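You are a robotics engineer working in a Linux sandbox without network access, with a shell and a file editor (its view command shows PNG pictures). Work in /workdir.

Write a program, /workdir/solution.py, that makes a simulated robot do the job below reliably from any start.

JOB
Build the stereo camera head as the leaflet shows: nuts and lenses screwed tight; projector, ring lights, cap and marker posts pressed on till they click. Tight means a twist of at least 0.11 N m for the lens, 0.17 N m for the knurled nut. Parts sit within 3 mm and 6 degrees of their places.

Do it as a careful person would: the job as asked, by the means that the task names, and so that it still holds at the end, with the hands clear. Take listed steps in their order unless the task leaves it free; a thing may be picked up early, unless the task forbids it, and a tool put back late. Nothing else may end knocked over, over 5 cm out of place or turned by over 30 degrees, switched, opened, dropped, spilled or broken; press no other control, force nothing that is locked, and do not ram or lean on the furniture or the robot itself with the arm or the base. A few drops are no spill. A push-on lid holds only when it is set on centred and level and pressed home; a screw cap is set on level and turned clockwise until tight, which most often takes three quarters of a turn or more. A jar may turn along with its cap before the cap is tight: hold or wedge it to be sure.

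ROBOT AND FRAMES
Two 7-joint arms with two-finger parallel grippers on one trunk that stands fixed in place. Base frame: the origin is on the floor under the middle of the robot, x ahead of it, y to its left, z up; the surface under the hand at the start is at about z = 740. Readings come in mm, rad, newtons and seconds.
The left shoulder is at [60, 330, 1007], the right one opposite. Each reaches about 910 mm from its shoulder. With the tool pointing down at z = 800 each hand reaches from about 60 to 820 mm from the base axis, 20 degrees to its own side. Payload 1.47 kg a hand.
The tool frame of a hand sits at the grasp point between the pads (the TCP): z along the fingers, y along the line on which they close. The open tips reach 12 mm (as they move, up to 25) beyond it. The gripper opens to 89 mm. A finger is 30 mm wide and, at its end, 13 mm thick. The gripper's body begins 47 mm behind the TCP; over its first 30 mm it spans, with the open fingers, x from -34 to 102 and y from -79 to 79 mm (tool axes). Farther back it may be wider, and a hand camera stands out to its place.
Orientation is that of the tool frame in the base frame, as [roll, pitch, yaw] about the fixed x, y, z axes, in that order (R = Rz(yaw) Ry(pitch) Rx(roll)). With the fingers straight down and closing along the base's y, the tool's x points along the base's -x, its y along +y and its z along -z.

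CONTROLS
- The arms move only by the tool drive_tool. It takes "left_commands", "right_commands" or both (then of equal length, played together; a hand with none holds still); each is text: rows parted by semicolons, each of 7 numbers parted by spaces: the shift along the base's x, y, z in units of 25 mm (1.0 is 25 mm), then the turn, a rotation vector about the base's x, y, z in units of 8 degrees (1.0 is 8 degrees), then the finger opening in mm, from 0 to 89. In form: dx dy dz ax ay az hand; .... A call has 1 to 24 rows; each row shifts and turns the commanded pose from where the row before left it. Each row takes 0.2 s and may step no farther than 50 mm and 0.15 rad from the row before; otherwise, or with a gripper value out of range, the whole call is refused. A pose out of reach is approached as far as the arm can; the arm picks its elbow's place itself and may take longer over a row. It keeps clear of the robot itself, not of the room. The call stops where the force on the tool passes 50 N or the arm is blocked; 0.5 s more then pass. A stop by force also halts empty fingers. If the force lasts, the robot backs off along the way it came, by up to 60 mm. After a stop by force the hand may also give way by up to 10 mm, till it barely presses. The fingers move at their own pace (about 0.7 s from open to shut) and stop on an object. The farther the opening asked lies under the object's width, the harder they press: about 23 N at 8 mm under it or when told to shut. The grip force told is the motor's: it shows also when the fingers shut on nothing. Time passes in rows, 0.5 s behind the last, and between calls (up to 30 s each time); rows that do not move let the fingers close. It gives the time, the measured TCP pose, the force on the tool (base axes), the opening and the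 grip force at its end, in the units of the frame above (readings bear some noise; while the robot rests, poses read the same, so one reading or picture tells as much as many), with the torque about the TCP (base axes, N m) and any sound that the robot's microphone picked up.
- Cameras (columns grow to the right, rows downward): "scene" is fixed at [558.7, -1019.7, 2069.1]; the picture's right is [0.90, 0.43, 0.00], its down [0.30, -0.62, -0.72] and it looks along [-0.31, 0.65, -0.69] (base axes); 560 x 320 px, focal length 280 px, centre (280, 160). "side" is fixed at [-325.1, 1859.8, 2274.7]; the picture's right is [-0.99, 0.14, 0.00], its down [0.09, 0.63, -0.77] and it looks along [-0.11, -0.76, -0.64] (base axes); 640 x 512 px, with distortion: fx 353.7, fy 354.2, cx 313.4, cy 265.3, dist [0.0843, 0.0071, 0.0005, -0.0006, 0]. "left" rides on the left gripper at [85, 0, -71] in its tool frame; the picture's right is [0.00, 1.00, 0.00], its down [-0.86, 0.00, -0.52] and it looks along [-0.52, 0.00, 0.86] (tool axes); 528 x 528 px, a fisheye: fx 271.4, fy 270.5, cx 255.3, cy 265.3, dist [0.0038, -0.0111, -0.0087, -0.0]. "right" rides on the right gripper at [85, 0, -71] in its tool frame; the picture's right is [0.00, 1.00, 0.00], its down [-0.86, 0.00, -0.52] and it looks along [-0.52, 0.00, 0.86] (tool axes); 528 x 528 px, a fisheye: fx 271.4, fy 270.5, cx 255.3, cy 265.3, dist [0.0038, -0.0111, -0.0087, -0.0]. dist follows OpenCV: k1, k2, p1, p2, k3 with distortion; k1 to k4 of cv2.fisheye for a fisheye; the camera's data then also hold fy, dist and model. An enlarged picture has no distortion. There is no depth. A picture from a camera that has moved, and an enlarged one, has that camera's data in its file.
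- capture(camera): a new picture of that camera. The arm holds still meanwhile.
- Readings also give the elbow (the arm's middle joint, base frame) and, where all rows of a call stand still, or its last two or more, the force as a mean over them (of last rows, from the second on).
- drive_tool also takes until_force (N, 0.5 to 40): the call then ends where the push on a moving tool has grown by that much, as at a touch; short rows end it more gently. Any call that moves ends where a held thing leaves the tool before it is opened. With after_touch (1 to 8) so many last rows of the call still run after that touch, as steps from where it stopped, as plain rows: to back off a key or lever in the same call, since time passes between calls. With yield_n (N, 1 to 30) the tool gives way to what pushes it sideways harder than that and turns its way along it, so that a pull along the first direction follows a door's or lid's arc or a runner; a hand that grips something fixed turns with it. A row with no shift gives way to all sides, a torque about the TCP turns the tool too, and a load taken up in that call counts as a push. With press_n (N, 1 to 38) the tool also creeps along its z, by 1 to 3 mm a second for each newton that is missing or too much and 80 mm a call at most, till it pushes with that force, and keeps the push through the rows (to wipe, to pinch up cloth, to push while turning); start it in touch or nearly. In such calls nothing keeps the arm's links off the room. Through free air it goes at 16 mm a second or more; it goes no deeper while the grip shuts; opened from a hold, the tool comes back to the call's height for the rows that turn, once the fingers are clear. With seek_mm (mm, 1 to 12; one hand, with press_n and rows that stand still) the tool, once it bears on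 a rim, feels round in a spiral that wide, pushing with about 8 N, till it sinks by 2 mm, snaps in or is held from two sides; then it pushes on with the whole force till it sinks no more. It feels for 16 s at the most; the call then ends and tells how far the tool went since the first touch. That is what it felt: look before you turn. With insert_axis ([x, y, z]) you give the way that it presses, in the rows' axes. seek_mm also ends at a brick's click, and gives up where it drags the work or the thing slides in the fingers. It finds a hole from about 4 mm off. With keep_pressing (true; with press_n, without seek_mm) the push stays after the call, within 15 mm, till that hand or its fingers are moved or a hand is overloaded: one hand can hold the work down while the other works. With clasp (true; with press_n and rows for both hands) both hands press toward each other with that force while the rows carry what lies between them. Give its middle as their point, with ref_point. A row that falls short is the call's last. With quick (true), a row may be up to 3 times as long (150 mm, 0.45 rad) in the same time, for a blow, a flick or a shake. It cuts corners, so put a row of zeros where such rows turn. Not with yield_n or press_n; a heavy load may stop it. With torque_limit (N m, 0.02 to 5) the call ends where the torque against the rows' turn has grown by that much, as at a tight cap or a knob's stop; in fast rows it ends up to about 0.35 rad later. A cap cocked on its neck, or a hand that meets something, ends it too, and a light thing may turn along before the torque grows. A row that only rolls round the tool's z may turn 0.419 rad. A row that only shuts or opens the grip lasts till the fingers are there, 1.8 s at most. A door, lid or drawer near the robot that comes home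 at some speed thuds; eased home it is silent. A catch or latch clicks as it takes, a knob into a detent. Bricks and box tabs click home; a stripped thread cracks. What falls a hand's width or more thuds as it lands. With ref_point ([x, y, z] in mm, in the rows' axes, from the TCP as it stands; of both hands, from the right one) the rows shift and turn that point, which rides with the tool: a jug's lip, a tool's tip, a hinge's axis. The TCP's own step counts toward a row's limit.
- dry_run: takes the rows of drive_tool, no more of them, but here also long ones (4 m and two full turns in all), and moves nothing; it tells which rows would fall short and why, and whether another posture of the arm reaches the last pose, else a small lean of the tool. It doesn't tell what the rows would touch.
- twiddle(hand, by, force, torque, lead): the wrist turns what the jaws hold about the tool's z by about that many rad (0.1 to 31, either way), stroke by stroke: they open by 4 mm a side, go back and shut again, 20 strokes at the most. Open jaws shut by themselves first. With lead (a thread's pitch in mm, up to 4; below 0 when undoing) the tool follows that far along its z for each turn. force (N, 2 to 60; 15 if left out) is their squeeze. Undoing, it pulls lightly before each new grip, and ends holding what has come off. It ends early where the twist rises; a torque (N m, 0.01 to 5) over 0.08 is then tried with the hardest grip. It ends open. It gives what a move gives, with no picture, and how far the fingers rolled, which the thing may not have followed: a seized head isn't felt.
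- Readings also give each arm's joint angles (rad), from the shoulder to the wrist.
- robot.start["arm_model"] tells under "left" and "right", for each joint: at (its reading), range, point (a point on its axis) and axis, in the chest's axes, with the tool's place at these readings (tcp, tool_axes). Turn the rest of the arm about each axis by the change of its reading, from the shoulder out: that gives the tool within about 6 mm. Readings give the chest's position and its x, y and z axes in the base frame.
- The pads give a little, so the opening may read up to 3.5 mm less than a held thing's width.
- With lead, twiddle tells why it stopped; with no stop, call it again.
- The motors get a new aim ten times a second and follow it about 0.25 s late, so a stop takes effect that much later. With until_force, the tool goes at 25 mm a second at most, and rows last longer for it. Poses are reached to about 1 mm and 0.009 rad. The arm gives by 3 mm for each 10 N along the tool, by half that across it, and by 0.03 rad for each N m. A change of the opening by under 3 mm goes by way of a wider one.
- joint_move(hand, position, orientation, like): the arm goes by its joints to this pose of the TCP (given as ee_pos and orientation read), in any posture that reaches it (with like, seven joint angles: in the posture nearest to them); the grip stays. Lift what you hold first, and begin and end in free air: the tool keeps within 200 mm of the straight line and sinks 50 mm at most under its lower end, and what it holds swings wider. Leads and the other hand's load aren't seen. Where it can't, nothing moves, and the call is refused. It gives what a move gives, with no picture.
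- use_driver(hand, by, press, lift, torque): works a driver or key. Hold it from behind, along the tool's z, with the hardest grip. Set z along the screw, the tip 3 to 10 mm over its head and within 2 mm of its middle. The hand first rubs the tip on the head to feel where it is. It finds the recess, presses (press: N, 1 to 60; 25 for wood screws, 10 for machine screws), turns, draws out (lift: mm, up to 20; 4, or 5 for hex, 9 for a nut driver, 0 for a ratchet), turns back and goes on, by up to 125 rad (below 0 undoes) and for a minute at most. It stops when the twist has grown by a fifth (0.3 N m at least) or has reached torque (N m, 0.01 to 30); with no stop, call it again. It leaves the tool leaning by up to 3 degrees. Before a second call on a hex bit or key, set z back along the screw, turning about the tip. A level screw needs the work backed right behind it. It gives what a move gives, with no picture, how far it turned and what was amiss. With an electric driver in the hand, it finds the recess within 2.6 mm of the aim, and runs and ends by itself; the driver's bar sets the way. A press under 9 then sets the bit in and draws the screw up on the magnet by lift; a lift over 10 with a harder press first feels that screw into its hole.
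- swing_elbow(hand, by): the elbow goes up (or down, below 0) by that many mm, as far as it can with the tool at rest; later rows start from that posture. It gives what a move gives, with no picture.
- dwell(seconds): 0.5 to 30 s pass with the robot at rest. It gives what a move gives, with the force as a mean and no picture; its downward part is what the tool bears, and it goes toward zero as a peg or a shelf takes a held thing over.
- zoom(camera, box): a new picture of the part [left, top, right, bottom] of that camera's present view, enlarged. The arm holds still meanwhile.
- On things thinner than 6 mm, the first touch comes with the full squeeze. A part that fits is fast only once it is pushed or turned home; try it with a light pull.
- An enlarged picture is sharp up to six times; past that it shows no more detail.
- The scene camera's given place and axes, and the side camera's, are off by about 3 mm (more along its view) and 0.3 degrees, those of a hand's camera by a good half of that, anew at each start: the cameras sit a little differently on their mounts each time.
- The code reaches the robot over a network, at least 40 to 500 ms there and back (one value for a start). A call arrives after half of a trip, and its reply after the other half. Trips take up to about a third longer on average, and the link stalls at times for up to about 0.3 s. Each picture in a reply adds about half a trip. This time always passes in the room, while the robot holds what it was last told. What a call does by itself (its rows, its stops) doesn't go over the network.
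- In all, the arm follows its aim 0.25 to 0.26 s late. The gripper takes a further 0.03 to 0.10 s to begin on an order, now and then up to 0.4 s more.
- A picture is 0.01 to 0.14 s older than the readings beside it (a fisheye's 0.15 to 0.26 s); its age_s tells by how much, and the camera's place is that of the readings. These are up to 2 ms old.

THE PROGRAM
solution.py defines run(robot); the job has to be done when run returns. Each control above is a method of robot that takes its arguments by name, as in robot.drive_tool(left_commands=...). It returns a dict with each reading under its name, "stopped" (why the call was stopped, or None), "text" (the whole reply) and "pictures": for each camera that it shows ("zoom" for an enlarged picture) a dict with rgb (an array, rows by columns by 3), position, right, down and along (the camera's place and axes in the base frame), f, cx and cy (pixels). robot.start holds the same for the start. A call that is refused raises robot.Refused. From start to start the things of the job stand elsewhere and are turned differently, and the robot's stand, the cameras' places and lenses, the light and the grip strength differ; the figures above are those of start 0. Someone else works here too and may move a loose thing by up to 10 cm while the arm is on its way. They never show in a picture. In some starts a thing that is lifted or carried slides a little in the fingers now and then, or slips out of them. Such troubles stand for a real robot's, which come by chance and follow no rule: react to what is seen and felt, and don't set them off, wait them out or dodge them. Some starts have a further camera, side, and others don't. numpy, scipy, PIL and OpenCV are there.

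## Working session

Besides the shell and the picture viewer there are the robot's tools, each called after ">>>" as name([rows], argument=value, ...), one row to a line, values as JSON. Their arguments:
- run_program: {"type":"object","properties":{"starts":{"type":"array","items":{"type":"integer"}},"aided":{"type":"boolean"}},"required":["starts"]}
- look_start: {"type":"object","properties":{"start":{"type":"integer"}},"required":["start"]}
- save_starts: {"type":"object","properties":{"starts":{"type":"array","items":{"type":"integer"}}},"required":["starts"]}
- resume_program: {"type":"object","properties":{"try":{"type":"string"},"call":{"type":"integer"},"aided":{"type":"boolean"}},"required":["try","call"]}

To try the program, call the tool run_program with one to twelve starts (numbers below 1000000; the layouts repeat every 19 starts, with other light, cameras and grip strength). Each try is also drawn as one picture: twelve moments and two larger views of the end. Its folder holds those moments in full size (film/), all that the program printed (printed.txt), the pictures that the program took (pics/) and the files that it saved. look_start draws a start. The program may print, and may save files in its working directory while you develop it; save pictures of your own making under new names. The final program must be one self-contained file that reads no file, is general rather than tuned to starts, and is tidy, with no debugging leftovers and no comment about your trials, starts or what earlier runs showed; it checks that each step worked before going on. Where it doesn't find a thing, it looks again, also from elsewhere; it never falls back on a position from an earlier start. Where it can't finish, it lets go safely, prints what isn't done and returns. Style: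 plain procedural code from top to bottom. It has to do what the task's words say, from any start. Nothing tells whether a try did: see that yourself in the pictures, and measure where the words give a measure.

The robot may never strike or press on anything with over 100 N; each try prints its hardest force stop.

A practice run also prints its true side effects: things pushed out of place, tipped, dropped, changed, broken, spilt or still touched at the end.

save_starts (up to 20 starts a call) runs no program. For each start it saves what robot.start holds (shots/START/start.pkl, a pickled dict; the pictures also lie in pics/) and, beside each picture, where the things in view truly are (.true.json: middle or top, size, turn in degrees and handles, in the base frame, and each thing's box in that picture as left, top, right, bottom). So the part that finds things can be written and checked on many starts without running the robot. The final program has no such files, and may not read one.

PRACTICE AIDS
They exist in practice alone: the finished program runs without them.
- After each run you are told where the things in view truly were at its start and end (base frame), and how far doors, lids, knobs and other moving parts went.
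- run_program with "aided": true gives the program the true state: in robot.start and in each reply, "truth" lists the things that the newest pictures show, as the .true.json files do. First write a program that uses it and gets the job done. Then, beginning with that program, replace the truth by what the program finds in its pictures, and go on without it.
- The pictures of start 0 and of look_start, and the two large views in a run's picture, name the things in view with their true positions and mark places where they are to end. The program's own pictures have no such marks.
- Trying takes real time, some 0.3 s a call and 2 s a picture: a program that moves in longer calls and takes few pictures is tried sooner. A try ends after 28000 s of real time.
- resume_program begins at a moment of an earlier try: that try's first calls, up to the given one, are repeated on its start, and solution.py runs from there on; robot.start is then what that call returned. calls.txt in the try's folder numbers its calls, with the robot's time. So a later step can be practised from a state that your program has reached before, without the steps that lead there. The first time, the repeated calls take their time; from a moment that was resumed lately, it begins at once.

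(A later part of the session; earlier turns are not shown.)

>>> run_program(starts=[114,115,116,117,119,121,122,124,126,130,131,132], aided=true)

```text
start 114: the program ran to its end; ended at 1038 s after 443 calls; force stops 0; side effects: none; picture: runs/023_start114/film.png
truly, at the start (base frame, mm): face plate middle [738.0, 13.0, 744.0], turned -90.0 degrees; camera module middle [699.0, 272.0, 761.0], turned 164.0 degrees; camera module middle [553.0, -229.0, 761.0], turned 30.0 degrees; dot projector middle [468.0, 179.0, 765.0], turned 91.0 degrees; diffuser cap middle [429.0, 112.0, 746.0], turned 123.0 degrees; lens middle [523.0, 299.0, 759.0], turned -42.0 degrees; ring light middle [545.0, 182.0, 747.0], turned -178.0 degrees; knurled nut middle [610.0, 293.0, 748.0], turned -43.0 degrees; lens middle [575.0, -403.0, 759.0], turned 93.0 degrees; ring light middle [741.0, -201.0, 747.0], turned 48.0 degrees; knurled nut middle [621.0, -211.0, 748.0], turned 160.0 degrees; marker post middle [460.0, 50.0, 789.0], turned 90.0 degrees; marker post middle [460.0, -10.0, 789.0], turned 90.0 degrees; marker post middle [460.0, -70.0, 789.0], turned 90.0 degrees; stereo head body middle [595.0, -10.0, 767.0], turned -90.0 degrees
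truly, at the end (base frame, mm): face plate middle [594.0, -9.0, 782.0], turned -90.0 degrees; camera module middle [595.0, 54.0, 769.0], turned 91.0 degrees; camera module middle [595.0, -74.0, 769.0], turned 91.0 degrees; dot projector middle [595.0, -10.0, 773.0], turned 90.0 degrees; diffuser cap middle [595.0, -10.0, 795.0], turned 122.0 degrees; lens middle [595.0, 54.0, 805.0], turned -56.0 degrees; ring light middle [595.0, 55.0, 794.0], turned 167.0 degrees; knurled nut middle [603.0, 110.0, 795.0], turned -78.0 degrees; lens middle [595.0, -74.0, 805.0], turned 123.0 degrees; ring light middle [594.0, -73.0, 794.0], turned 78.0 degrees; knurled nut middle [602.0, -130.0, 795.0], turned 145.0 degrees; marker post middle [545.0, 90.0, 789.0], turned 105.0 degrees; marker post middle [544.0, -120.0, 789.0], turned 75.0 degrees; marker post middle [645.0, -40.0, 789.0], turned 75.0 degrees; red plug middle [445.0, -518.0, 747.0], turned 0.0 degrees; white plug middle [534.0, -565.0, 746.0], turned 0.0 degrees
The stereo camera head is built.

start 115: the program ran to its end; ended at 1223 s after 557 calls; force stops 0; side effects: none; picture: runs/023_start115/film.png
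truly, at the start (base frame, mm): face plate middle [696.0, -49.0, 744.0], turned -95.0 degrees; camera module middle [573.0, 181.0, 761.0], turned -66.0 degrees; camera module middle [539.0, -236.0, 761.0], turned -160.0 degrees; dot projector middle [389.0, 311.0, 765.0], turned 79.0 degrees; diffuser cap middle [450.0, -120.0, 746.0], turned 88.0 degrees; lens middle [619.0, 255.0, 759.0], turned -58.0 degrees; ring light middle [465.0, 245.0, 747.0], turned 0.0 degrees; knurled nut middle [763.0, 245.0, 748.0], turned 171.0 degrees; lens middle [569.0, -413.0, 759.0], turned -94.0 degrees; ring light middle [696.0, -261.0, 747.0], turned 68.0 degrees; knurled nut middle [459.0, -219.0, 748.0], turned 133.0 degrees; marker post middle [410.0, 50.0, 789.0], turned 90.0 degrees; marker post middle [410.0, -10.0, 789.0], turned 90.0 degrees; marker post middle [410.0, -70.0, 789.0], turned 90.0 degrees; stereo head body middle [545.0, -10.0, 767.0], turned -90.0 degrees
truly, at the end (base frame, mm): face plate middle [533.0, -2.0, 782.0], turned -88.0 degrees; camera module middle [531.0, 63.0, 769.0], turned -87.0 degrees; camera module middle [535.0, -65.0, 769.0], turned -87.0 degrees; dot projector middle [533.0, -1.0, 773.0], turned 92.0 degrees; diffuser cap middle [533.0, -1.0, 795.0], turned 180.0 degrees; lens middle [531.0, 63.0, 805.0], turned -69.0 degrees; ring light middle [531.0, 62.0, 794.0], turned -13.0 degrees; knurled nut middle [537.0, 119.0, 795.0], turned 26.0 degrees; lens middle [535.0, -65.0, 805.0], turned -60.0 degrees; ring light middle [536.0, -66.0, 794.0], turned 86.0 degrees; knurled nut middle [545.0, -121.0, 795.0], turned 125.0 degrees; marker post middle [480.0, 97.0, 789.0], turned 107.0 degrees; marker post middle [487.0,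 -113.0, 789.0], turned 77.0 degrees; marker post middle [584.0, -30.0, 789.0], turned 77.0 degrees; red plug middle [395.0, -518.0, 747.0], turned 0.0 degrees; white plug middle [484.0, -565.0, 746.0], turned 0.0 degrees
Trying again: the nut does not go into its place.
Trying again: the nut is not where it was.
The stereo camera head is built.

start 116: the program ran to its end; ended at 2579 s after 878 calls; force stops 0; side effects: none; picture: runs/023_start116/film.png
truly, at the start (base frame, mm): face plate middle [617.0, -70.0, 744.0], turned 92.0 degrees; camera module middle [362.0, 140.0, 761.0], turned -52.0 degrees; camera module middle [458.0, -305.0, 761.0], turned 78.0 degrees; dot projector middle [643.0, 110.0, 765.0], turned 36.0 degrees; diffuser cap middle [364.0, -420.0, 746.0], turned 129.0 degrees; lens middle [439.0, 184.0, 759.0], turned -12.0 degrees; ring light middle [705.0, 193.0, 747.0], turned -118.0 degrees; knurled nut middle [447.0, 118.0, 748.0], turned 156.0 degrees; lens middle [535.0, -321.0, 759.0], turned -46.0 degrees; ring light middle [657.0, -268.0, 747.0], turned 152.0 degrees; knurled nut middle [656.0, -368.0, 748.0], turned 141.0 degrees; marker post middle [360.0, -50.0, 789.0], turned 90.0 degrees; marker post middle [360.0, -110.0, 789.0], turned 90.0 degrees; marker post middle [360.0, -170.0, 789.0], turned 90.0 degrees; stereo head body middle [495.0, -110.0, 767.0], turned -90.0 degrees
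truly, at the end (base frame, mm): face plate middle [617.0, -70.0, 744.0], turned 92.0 degrees; camera module middle [489.0, -179.0, 769.0], turned -1.0 degrees; camera module middle [418.0, -194.0, 758.0], turned 103.0 degrees; dot projector middle [490.0, -115.0, 773.0], turned 89.0 degrees; diffuser cap middle [364.0, -420.0, 746.0], turned 129.0 degrees; lens middle [439.0, 184.0, 759.0], turned -12.0 degrees; ring light middle [705.0, 193.0, 747.0], turned -118.0 degrees; knurled nut middle [447.0, 118.0, 748.0], turned 156.0 degrees; lens middle [535.0, -321.0, 759.0], turned -46.0 degrees; ring light middle [657.0, -268.0, 747.0], turned 152.0 degrees; knurled nut middle [656.0, -368.0, 748.0], turned 141.0 degrees; marker post middle [360.0, -50.0, 789.0], turned 90.0 degrees; marker post middle [360.0, -110.0, 789.0], turned 90.0 degrees; marker post middle [360.0, -170.0, 789.0], turned 90.0 degrees; stereo head body middle [490.0, -115.0, 767.0], turned -91.0 degrees; red plug middle [345.0, -618.0, 747.0], turned 0.0 degrees
Trying again: the camera module is not where it was.
Trying again: the camera module slipped out of the fingers.
Trying again: the hand was stopped on its way.
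Trying again: the camera module is nowhere to be seen.
Trying again: the camera module is nowhere to be seen.
Trying again: the camera module is nowhere to be seen.
Trying again: the camera module is nowhere to be seen.
Trying again: the camera module is nowhere to be seen.
Trying again: the camera module is nowhere to be seen.
Trying again: the camera module is nowhere to be seen.
Trying again: the camera module is nowhere to be seen.
Not done: camera module, face plate, nut, nut, lens, lens, cap, ring light, ring light, marker post, marker post, marker post

start 117: the program ran to its end; ended at 860 s after 444 calls; force stops 0; side effects: none; picture: runs/023_start117/film.png
truly, at the start (base frame, mm): face plate middle [736.0, 71.0, 744.0], turned -78.0 degrees; camera module middle [476.0, 245.0, 761.0], turned -76.0 degrees; camera module middle [494.0, -229.0, 761.0], turned -55.0 degrees; dot projector middle [512.0, 363.0, 765.0], turned -70.0 degrees; diffuser cap middle [731.0, -155.0, 746.0], turned 158.0 degrees; lens middle [550.0, 235.0, 759.0], turned 8.0 degrees; ring light middle [651.0, 306.0, 747.0], turned 72.0 degrees; knurled nut middle [729.0, 264.0, 748.0], turned -154.0 degrees; lens middle [765.0, -224.0, 759.0], turned 133.0 degrees; ring light middle [536.0, -367.0, 747.0], turned 34.0 degrees; knurled nut middle [527.0, -138.0, 748.0], turned -88.0 degrees; marker post middle [460.0, 100.0, 789.0], turned 90.0 degrees; marker post middle [460.0, 40.0, 789.0], turned 90.0 degrees; marker post middle [460.0, -20.0, 789.0], turned 90.0 degrees; stereo head body middle [595.0, 40.0, 767.0], turned -90.0 degrees
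truly, at the end (base frame, mm): face plate middle [595.0, 38.0, 782.0], turned -90.0 degrees; camera module middle [594.0, 103.0, 769.0], turned -88.0 degrees; camera module middle [595.0, -25.0, 769.0], turned 1.0 degrees; dot projector middle [594.0, 39.0, 773.0], turned -90.0 degrees; diffuser cap middle [594.0, 39.0, 795.0], turned 174.0 degrees; lens middle [594.0, 103.0, 805.0], turned -4.0 degrees; ring light middle [594.0, 102.0, 794.0], turned 42.0 degrees; knurled nut middle [601.0, 159.0, 795.0], turned 167.0 degrees; lens middle [595.0, -25.0, 805.0], turned 164.0 degrees; ring light middle [595.0, -26.0, 794.0], turned 64.0 degrees; knurled nut middle [603.0, -81.0, 795.0], turned -110.0 degrees; marker post middle [543.0, 139.0, 789.0], turned 90.0 degrees; marker post middle [545.0, -71.0, 789.0], turned 75.0 degrees; marker post middle [645.0, 9.0, 789.0], turned 105.0 degrees; red plug middle [445.0, -468.0, 747.0], turned 0.0 degrees; white plug middle [534.0, -515.0, 746.0], turned 0.0 degrees
The stereo camera head is built.

start 119: the program ran to its end; ended at 1937 s after 753 calls; force stops 0; side effects: none; picture: runs/023_start119/film.png
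truly, at the start (base frame, mm): face plate middle [622.0, 176.0, 744.0], turned -96.0 degrees; camera module middle [700.0, 353.0, 761.0], turned -113.0 degrees; camera module middle [347.0, -288.0, 761.0], turned 155.0 degrees; dot projector middle [451.0, 379.0, 765.0], turned -25.0 degrees; diffuser cap middle [485.0, -110.0, 746.0], turned 131.0 degrees; lens middle [394.0, 215.0, 759.0], turned -153.0 degrees; ring light middle [403.0, 301.0, 747.0], turned 55.0 degrees; knurled nut middle [469.0, 302.0, 748.0], turned 180.0 degrees; lens middle [409.0, -145.0, 759.0], turned 107.0 degrees; ring light middle [566.0, -110.0, 747.0], turned -157.0 degrees; knurled nut middle [445.0, -201.0, 748.0], turned -148.0 degrees; marker post middle [360.0, 150.0, 789.0], turned 90.0 degrees; marker post middle [360.0, 90.0, 789.0], turned 90.0 degrees; marker post middle [360.0, 30.0, 789.0], turned 90.0 degrees; stereo head body middle [495.0, 90.0, 767.0], turned -90.0 degrees; leaflet middle [849.0, -10.0, 873.0], turned -82.0 degrees
truly, at the end (base frame, mm): face plate middle [531.0, 127.0, 775.0], turned -98.0 degrees; camera module middle [493.0, 150.0, 769.0], turned 179.0 degrees; camera module middle [491.0, 22.0, 769.0], turned 179.0 degrees; dot projector middle [492.0, 87.0, 773.0], turned -91.0 degrees; diffuser cap middle [485.0, -110.0, 746.0], turned 131.0 degrees; lens middle [394.0, 215.0, 759.0], turned -153.0 degrees; ring light middle [403.0, 301.0, 747.0], turned 55.0 degrees; knurled nut middle [469.0, 302.0, 748.0], turned 180.0 degrees; lens middle [409.0, -145.0, 759.0], turned 107.0 degrees; ring light middle [566.0, -110.0, 747.0], turned -157.0 degrees; knurled nut middle [445.0, -201.0, 748.0], turned -148.0 degrees; marker post middle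 [360.0, 150.0, 789.0], turned 90.0 degrees; marker post middle [360.0, 90.0, 789.0], turned 90.0 degrees; marker post middle [360.0, 30.0, 789.0], turned 90.0 degrees; red plug middle [345.0, -418.0, 747.0], turned 0.0 degrees; white plug middle [434.0, -465.0, 746.0], turned 0.0 degrees
Trying again: the projector is not where it was.
Trying again: the face plate slipped out of the fingers.
Trying again: the face plate is nowhere to be seen.
Trying again: the face plate is nowhere to be seen.
Trying again: the face plate is nowhere to be seen.
Trying again: the face plate is nowhere to be seen.
Trying again: the face plate is nowhere to be seen.
Trying again: the face plate is nowhere to be seen.
Trying again: the face plate is nowhere to be seen.
Not done: face plate, nut, nut, lens, lens, cap, ring light, ring light, marker post, marker post, marker post

start 121: the program ran to its end; ended at 1185 s after 569 calls; force stops 0; side effects: none; picture: runs/023_start121/film.png
truly, at the start (base frame, mm): face plate middle [662.0, -9.0, 744.0], turned 69.0 degrees; camera module middle [453.0, 308.0, 761.0], turned 152.0 degrees; camera module middle [383.0, -55.0, 761.0], turned 111.0 degrees; dot projector middle [387.0, 261.0, 765.0], turned -161.0 degrees; diffuser cap middle [597.0, -195.0, 746.0], turned 148.0 degrees; lens middle [372.0, 431.0, 759.0], turned -176.0 degrees; ring light middle [683.0, 261.0, 747.0], turned 116.0 degrees; knurled nut middle [526.0, 363.0, 748.0], turned 58.0 degrees; lens middle [394.0, -251.0, 759.0], turned -98.0 degrees; ring light middle [392.0, -145.0, 747.0], turned 111.0 degrees; knurled nut middle [401.0, 104.0, 748.0], turned -63.0 degrees; marker post middle [360.0, 150.0, 789.0], turned 90.0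 degrees; marker post middle [360.0, 90.0, 789.0], turned 90.0 degrees; marker post middle [360.0, 30.0, 789.0], turned 90.0 degrees; stereo head body middle [495.0, 90.0, 767.0], turned -90.0 degrees; red plug middle [345.0, -418.0, 747.0], turned 0.0 degrees
truly, at the end (base frame, mm): face plate middle [491.0, 78.0, 782.0], turned -90.0 degrees; camera module middle [491.0, 141.0, 769.0], turned 90.0 degrees; camera module middle [491.0, 13.0, 769.0], turned 91.0 degrees; dot projector middle [491.0, 77.0, 773.0], turned -90.0 degrees; diffuser cap middle [491.0, 77.0, 795.0], turned 177.0 degrees; lens middle [491.0, 141.0, 805.0], turned 139.0 degrees; ring light middle [492.0, 142.0, 794.0], turned 101.0 degrees; knurled nut middle [498.0, -43.0, 795.0], turned -4.0 degrees; lens middle [491.0, 13.0, 805.0], turned -63.0 degrees; ring light middle [491.0, 14.0, 794.0], turned 125.0 degrees; knurled nut middle [500.0, 197.0, 795.0], turned 173.0 degrees; marker post middle [442.0, 177.0, 789.0], turned 89.0 degrees; marker post middle [440.0, -33.0, 789.0], turned 90.0 degrees; marker post middle [541.0, 47.0, 789.0], turned 104.0 degrees; red plug middle [345.0, -418.0, 747.0], turned 0.0 degrees; white plug middle [434.0, -465.0, 746.0], turned 0.0 degrees
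Trying again: the nut does not go into its place.
Trying again: the nut is not where it was.
The stereo camera head is built.

start 122: the program ran to its end; ended at 1980 s after 665 calls; force stops 0; side effects: none; picture: runs/023_start122/film.png
truly, at the start (base frame, mm): face plate middle [737.0, -101.0, 744.0], turned -96.0 degrees; camera module middle [409.0, 232.0, 761.0], turned 85.0 degrees; camera module middle [393.0, -228.0, 761.0], turned -54.0 degrees; dot projector middle [441.0, 312.0, 765.0], turned -143.0 degrees; diffuser cap middle [649.0, -7.0, 746.0], turned 154.0 degrees; lens middle [503.0, 298.0, 759.0], turned 47.0 degrees; ring light middle [696.0, 165.0, 747.0], turned -83.0 degrees; knurled nut middle [525.0, 352.0, 748.0], turned -87.0 degrees; lens middle [476.0, -345.0, 759.0], turned -49.0 degrees; ring light middle [424.0, -100.0, 747.0], turned -8.0 degrees; knurled nut middle [451.0, -163.0, 748.0], turned 88.0 degrees; marker post middle [410.0, 100.0, 789.0], turned 90.0 degrees; marker post middle [410.0, 40.0, 789.0], turned 90.0 degrees; marker post middle [410.0, -20.0, 789.0], turned 90.0 degrees; stereo head body middle [545.0, 40.0, 767.0], turned -90.0 degrees; red plug middle [395.0, -468.0, 747.0], turned 0.0 degrees
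truly, at the end (base frame, mm): face plate middle [541.0, 36.0, 796.0], turned 93.0 degrees; camera module middle [541.0, 99.0, 769.0], turned 90.0 degrees; camera module middle [541.0, -28.0, 769.0], turned 0.0 degrees; dot projector middle [541.0, 36.0, 773.0], turned -90.0 degrees; diffuser cap middle [649.0, -7.0, 746.0], turned 154.0 degrees; lens middle [503.0, 298.0, 759.0], turned 47.0 degrees; ring light middle [696.0, 165.0, 747.0], turned -83.0 degrees; knurled nut middle [525.0, 352.0, 748.0], turned -87.0 degrees; lens middle [476.0, -345.0, 759.0], turned -49.0 degrees; ring light middle [424.0, -100.0, 747.0], turned -8.0 degrees; knurled nut middle [451.0, -163.0, 748.0], turned 88.0 degrees; marker post middle [410.0, 100.0, 789.0], turned 90.0 degrees; marker post middle [410.0, 40.0, 789.0], turned 90.0 degrees; marker post middle [410.0, -20.0, 789.0], turned 90.0 degrees; red plug middle [395.0, -468.0, 747.0], turned 0.0 degrees; white plug middle [484.0, -515.0, 746.0], turned 0.0 degrees
Trying again: the body is not where it was.
Trying again: the face plate is nowhere to be seen.
Trying again: the face plate is nowhere to be seen.
Trying again: the face plate is nowhere to be seen.
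Trying again: the face plate is nowhere to be seen.
Trying again: the face plate is nowhere to be seen.
Trying again: the face plate is nowhere to be seen.
Trying again: the face plate is nowhere to be seen.
Not done: face plate, nut, nut, lens, lens, cap, ring light, ring light, marker post, marker post, marker post

start 124: the program ran to its end; ended at 807 s after 423 calls; force stops 0; side effects: none; picture: runs/023_start124/film.png
truly, at the start (base frame, mm): face plate middle [558.0, 62.0, 744.0], turned -89.0 degrees; camera module middle [329.0, 292.0, 761.0], turned 175.0 degrees; camera module middle [389.0, -203.0, 761.0], turned 130.0 degrees; dot projector middle [321.0, -138.0, 765.0], turned 93.0 degrees; diffuser cap middle [323.0, -200.0, 746.0], turned 175.0 degrees; lens middle [340.0, 178.0, 759.0], turned 140.0 degrees; ring light middle [458.0, 264.0, 747.0], turned -142.0 degrees; knurled nut middle [272.0, 123.0, 748.0], turned -128.0 degrees; lens middle [361.0, -415.0, 759.0], turned 174.0 degrees; ring light middle [509.0, -218.0, 747.0], turned 10.0 degrees; knurled nut middle [392.0, -292.0, 748.0], turned 4.0 degrees; marker post middle [310.0, 50.0, 789.0], turned 90.0 degrees; marker post middle [310.0, -10.0, 789.0], turned 90.0 degrees; marker post middle [310.0, -70.0, 789.0], turned 90.0 degrees; leaflet middle [802.0, -61.0, 873.0], turned -96.0 degrees; stereo head body middle [445.0, -10.0, 767.0], turned -90.0 degrees
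truly, at the end (base frame, mm): face plate middle [445.0, -9.0, 782.0], turned -90.0 degrees; camera module middle [445.0, 56.0, 769.0], turned -180.0 degrees; camera module middle [444.0, -72.0, 769.0], turned -179.0 degrees; dot projector middle [444.0, -8.0, 773.0], turned 89.0 degrees; diffuser cap middle [444.0, -8.0, 795.0], turned -171.0 degrees; lens middle [445.0, 56.0, 805.0], turned 125.0 degrees; ring light middle [445.0, 55.0, 794.0], turned -172.0 degrees; knurled nut middle [454.0, 112.0, 795.0], turned -137.0 degrees; lens middle [444.0, -72.0, 805.0], turned -125.0 degrees; ring light middle [444.0, -73.0, 794.0], turned 44.0 degrees; knurled nut middle [451.0, -128.0, 795.0], turned 2.0 degrees; marker post middle [396.0, 92.0, 789.0], turned 104.0 degrees; marker post middle [393.0, -117.0, 789.0], turned 74.0 degrees; marker post middle [494.0, -39.0, 789.0], turned 89.0 degrees; yellow plug middle [472.0, -508.0, 746.0], turned 0.0 degrees; red plug middle [295.0, -518.0, 747.0], turned 0.0 degrees
The stereo camera head is built.

start 126: the program ran to its end; ended at 860 s after 458 calls; force stops 0; side effects: none; picture: runs/023_start126/film.png
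truly, at the start (base frame, mm): face plate middle [735.0, -7.0, 744.0], turned 101.0 degrees; camera module middle [592.0, 287.0, 761.0], turned -49.0 degrees; camera module middle [427.0, -248.0, 761.0], turned -87.0 degrees; dot projector middle [407.0, 242.0, 765.0], turned -41.0 degrees; diffuser cap middle [451.0, -150.0, 746.0], turned -74.0 degrees; lens middle [514.0, 322.0, 759.0], turned -93.0 degrees; ring light middle [673.0, 204.0, 747.0], turned -166.0 degrees; knurled nut middle [520.0, 214.0, 748.0], turned -26.0 degrees; lens middle [592.0, -184.0, 759.0], turned 130.0 degrees; ring light middle [690.0, -198.0, 747.0], turned -130.0 degrees; knurled nut middle [564.0, -292.0, 748.0], turned 17.0 degrees; marker post middle [410.0, 100.0, 789.0], turned 90.0 degrees; marker post middle [410.0, 40.0, 789.0], turned 90.0 degrees; marker post middle [410.0, -20.0, 789.0], turned 90.0 degrees; stereo head body middle [545.0, 40.0, 767.0], turned -90.0 degrees; red plug middle [395.0, -468.0, 747.0], turned 0.0 degrees
truly, at the end (base frame, mm): face plate middle [543.0, 42.0, 782.0], turned -90.0 degrees; camera module middle [543.0, 105.0, 769.0], turned -90.0 degrees; camera module middle [543.0, -23.0, 769.0], turned -89.0 degrees; dot projector middle [543.0, 41.0, 773.0], turned -91.0 degrees; diffuser cap middle [543.0, 41.0, 795.0], turned -74.0 degrees; lens middle [543.0, 105.0, 805.0], turned -121.0 degrees; ring light middle [544.0, 106.0, 794.0], turned 179.0 degrees; knurled nut middle [551.0, 161.0, 795.0], turned -68.0 degrees; lens middle [543.0, -23.0, 805.0], turned 146.0 degrees; ring light middle [543.0, -22.0, 794.0], turned -104.0 degrees; knurled nut middle [550.0, -79.0, 795.0], turned 11.0 degrees; marker post middle [493.0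, 141.0, 789.0], turned 105.0 degrees; marker post middle [493.0, -69.0, 789.0], turned 75.0 degrees; marker post middle [593.0, 11.0, 789.0], turned 90.0 degrees; red plug middle [395.0, -468.0, 747.0], turned 0.0 degrees; white plug middle [484.0, -515.0, 746.0], turned 0.0 degrees
Trying again: the ring light is not where it was.
The stereo camera head is built.

start 130: the program ran to its end; ended at 1050 s after 524 calls; force stops 0; side effects: none; picture: runs/023_start130/film.png
truly, at the start (base frame, mm): face plate middle [729.0, -76.0, 744.0], turned -91.0 degrees; camera module middle [471.0, 273.0, 761.0], turned 169.0 degrees; camera module middle [560.0, -204.0, 761.0], turned 131.0 degrees; dot projector middle [682.0, 327.0, 765.0], turned 171.0 degrees; diffuser cap middle [464.0, -336.0, 746.0], turned 104.0 degrees; lens middle [532.0, 207.0, 759.0], turned -92.0 degrees; ring light middle [718.0, 218.0, 747.0], turned -12.0 degrees; knurled nut middle [620.0, 210.0, 748.0], turned -152.0 degrees; lens middle [654.0, -240.0, 759.0], turned -121.0 degrees; ring light middle [664.0, -346.0, 747.0], turned 110.0 degrees; knurled nut middle [565.0, -315.0, 748.0], turned -2.0 degrees; marker post middle [460.0, 50.0, 789.0], turned 90.0 degrees; marker post middle [460.0, -10.0, 789.0], turned 90.0 degrees; marker post middle [460.0, -70.0, 789.0], turned 90.0 degrees; stereo head body middle [595.0, -10.0, 767.0], turned -90.0 degrees
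truly, at the end (base frame, mm): face plate middle [595.0, -11.0, 782.0], turned -90.0 degrees; camera module middle [594.0, 53.0, 769.0], turned -180.0 degrees; camera module middle [594.0, -75.0, 769.0], turned -178.0 degrees; dot projector middle [594.0, -11.0, 773.0], turned 90.0 degrees; diffuser cap middle [594.0, -11.0, 795.0], turned 135.0 degrees; lens middle [594.0, 53.0, 805.0], turned -106.0 degrees; ring light middle [595.0, 53.0, 794.0], turned -29.0 degrees; knurled nut middle [602.0, 109.0, 795.0], turned 173.0 degrees; lens middle [594.0, -75.0, 805.0], turned -105.0 degrees; ring light middle [594.0, -75.0, 794.0], turned 141.0 degrees; knurled nut middle [602.0, -131.0, 795.0], turned 18.0 degrees; marker post middle [544.0, 89.0, 789.0], turned 105.0 degrees; marker post middle [544.0, -121.0, 789.0], turned 75.0 degrees; marker post middle [644.0, -41.0, 789.0], turned 75.0 degrees; red plug middle [445.0, -518.0, 747.0], turned 0.0 degrees; white plug middle [534.0, -565.0, 746.0], turned 0.0 degrees
Trying again: the projector is not where it was.
Trying again: the projector slipped out of the fingers.
Trying again: the nut slipped out of the fingers.
Trying again: the hand was stopped on its way.
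The stereo camera head is built.

start 131: the program ran to its end; ended at 1974 s after 764 calls; force stops 0; side effects: none; picture: runs/023_start131/film.png
truly, at the start (base frame, mm): face plate middle [761.0, -13.0, 744.0], turned 89.0 degrees; camera module middle [769.0, 211.0, 761.0], turned 7.0 degrees; camera module middle [651.0, -259.0, 761.0], turned -113.0 degrees; dot projector middle [469.0, 303.0, 765.0], turned -138.0 degrees; diffuser cap middle [478.0, -226.0, 746.0], turned 59.0 degrees; lens middle [661.0, 218.0, 759.0], turned 73.0 degrees; ring light middle [670.0, 351.0, 747.0], turned -48.0 degrees; knurled nut middle [545.0, 379.0, 748.0], turned -98.0 degrees; lens middle [670.0, -184.0, 759.0], turned 122.0 degrees; ring light middle [456.0, -107.0, 747.0], turned -84.0 degrees; knurled nut middle [495.0, -167.0, 748.0], turned 9.0 degrees; marker post middle [460.0, 100.0, 789.0], turned 90.0 degrees; marker post middle [460.0, 40.0, 789.0], turned 90.0 degrees; marker post middle [460.0, -20.0, 789.0], turned 90.0 degrees; stereo head body middle [595.0, 40.0, 767.0], turned -90.0 degrees
truly, at the end (base frame, mm): face plate middle [741.0, -84.0, 761.0], turned 138.0 degrees; camera module middle [595.0, 104.0, 769.0], turned -90.0 degrees; camera module middle [595.0, -24.0, 769.0], turned -90.0 degrees; dot projector middle [595.0, 40.0, 773.0], turned -90.0 degrees; diffuser cap middle [478.0, -226.0, 746.0], turned 59.0 degrees; lens middle [661.0, 218.0, 759.0], turned 73.0 degrees; ring light middle [670.0, 351.0, 747.0], turned -48.0 degrees; knurled nut middle [545.0, 379.0, 748.0], turned -98.0 degrees; lens middle [670.0, -184.0, 759.0], turned 122.0 degrees; ring light middle [456.0, -107.0, 747.0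], turned -84.0 degrees; knurled nut middle [495.0, -167.0, 748.0], turned 9.0 degrees; marker post middle [460.0, 100.0, 789.0], turned 90.0 degrees; marker post middle [460.0, 40.0, 789.0], turned 90.0 degrees; marker post middle [460.0, -20.0, 789.0], turned 90.0 degrees; red plug middle [445.0, -468.0, 747.0], turned 0.0 degrees; white plug middle [534.0, -515.0, 746.0], turned 0.0 degrees
Trying again: the camera module is not where it was.
Trying again: the arm does not reach that far.
Trying again: the face plate is nowhere to be seen.
Trying again: the face plate is nowhere to be seen.
Trying again: the face plate is nowhere to be seen.
Trying again: the face plate is nowhere to be seen.
Trying again: the face plate is nowhere to be seen.
Trying again: the face plate is nowhere to be seen.
Trying again: the face plate is nowhere to be seen.
Not done: face plate, nut, nut, lens, lens, cap, ring light, ring light, marker post, marker post, marker post

start 132: the program ran to its end; ended at 807 s after 417 calls; force stops 0; side effects: none; picture: runs/023_start132/film.png
truly, at the start (base frame, mm): face plate middle [637.0, -107.0, 744.0], turned -87.0 degrees; camera module middle [651.0, 153.0, 761.0], turned 161.0 degrees; camera module middle [435.0, -287.0, 761.0], turned 105.0 degrees; dot projector middle [544.0, 74.0, 765.0], turned -50.0 degrees; diffuser cap middle [661.0, -401.0, 746.0], turned -69.0 degrees; lens middle [486.0, 100.0, 759.0], turned 161.0 degrees; ring light middle [489.0, 180.0, 747.0], turned 105.0 degrees; knurled nut middle [402.0, 148.0, 748.0], turned 109.0 degrees; lens middle [526.0, -461.0, 759.0], turned 67.0 degrees; ring light middle [629.0, -300.0, 747.0], turned 93.0 degrees; knurled nut middle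 [404.0, -122.0, 748.0], turned 52.0 degrees; marker post middle [360.0, -50.0, 789.0], turned 90.0 degrees; marker post middle [360.0, -110.0, 789.0], turned 90.0 degrees; marker post middle [360.0, -170.0, 789.0], turned 90.0 degrees; stereo head body middle [495.0, -110.0, 767.0], turned -90.0 degrees
truly, at the end (base frame, mm): face plate middle [495.0, -109.0, 782.0], turned -90.0 degrees; camera module middle [495.0, -46.0, 769.0], turned -179.0 degrees; camera module middle [494.0, -174.0, 769.0], turned -179.0 degrees; dot projector middle [495.0, -110.0, 773.0], turned -90.0 degrees; diffuser cap middle [495.0, -110.0, 795.0], turned -39.0 degrees; lens middle [495.0, -46.0, 805.0], turned 148.0 degrees; ring light middle [495.0, -45.0, 794.0], turned 86.0 degrees; knurled nut middle [503.0, 10.0, 795.0], turned 68.0 degrees; lens middle [494.0, -174.0, 805.0], turned 113.0 degrees; ring light middle [495.0, -173.0, 794.0], turned 108.0 degrees; knurled nut middle [502.0, -230.0, 795.0], turned 105.0 degrees; marker post middle [445.0, -10.0, 789.0], turned 90.0 degrees; marker post middle [444.0, -220.0, 789.0], turned 60.0 degrees; marker post middle [545.0, -140.0, 789.0], turned 90.0 degrees; stereo head body middle [495.0, -110.0, 767.0], turned -90.0 degrees; red plug middle [345.0, -618.0, 747.0], turned 0.0 degrees
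The stereo camera head is built.
```

```bash
cd /workdir; ls; ls dev runs | head -100; wc -l src/*.py; cat build.sh; cat dev/L.sh
```

```text
__pycache__
build.sh
dev
pics
runs
shots
solution.py
src
start0
v
dev:
L.sh
a_v1.py
an1.py
b_v1.py
base.py
collect.py
det.pkl
diag.py
fit_body.py
fit_parts.py
geo.py
items.pkl
last.py
layouts.pkl
mfit.py
off.py
rep.py
sh.py
t1.py
t10.py
t11.py
t12.py
t13.py
t14.py
t15.py
t16.py
t17.py
t18.py
t2.py
t3.py
t4.py
t5.py
t6.py
t7.py
t8.py
t9.py
tile.py

runs:
002_start1
003_start0
004_start0
005_start0
006_start0
007_start0
008_start0
009_start0
010_start0
011_start0
012_start0
013_start0
014_start0
015_start0
016_start0
017_start0
018_start1
018_start2
018_start3
019_start10
019_start11
019_start12
019_start13
019_start14
019_start15
019_start4
019_start5
019_start6
019_start7
019_start8
019_start9
020_start0
021_start17
021_start4
022_start0
023_start114
023_start115
023_start116
023_start117
023_start119
023_start121
023_start122
023_start124
023_start126
023_start130
023_start131
023_start132
  528 src/a_head.py
  845 src/b_head.py
 1373 total
#!/bin/sh
cd /workdir
if [ "$1" = final ]; then cat src/a_head.py src/b_head.py > solution.py; else cat src/a_head.py src/b_head.py dev/diag.py > solution.py; fi
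python3 -c "import ast;ast.parse(open('/workdir/solution.py').read())" && wc -l solution.py
#!/bin/sh
# compact log: L.sh RUN FROMCALL TOCALL
awk -v a=${2:-0} -v b=${3:-9999} '$1>=a && $1<=b' /workdir/runs/$1/log.txt | grep -v "changed by as much as was asked" | sed -e "s/array(//g; s/'until_force'/uf/; s/'stopped': //; s/, 'insert_axis': \[0, 0, -1\]//; s/the left tool went since the first touch/went/; s/the right tool went since the first touch/went/; s/true-est/E/; s/  */ /g" | cut -c1-${4:-170}
```

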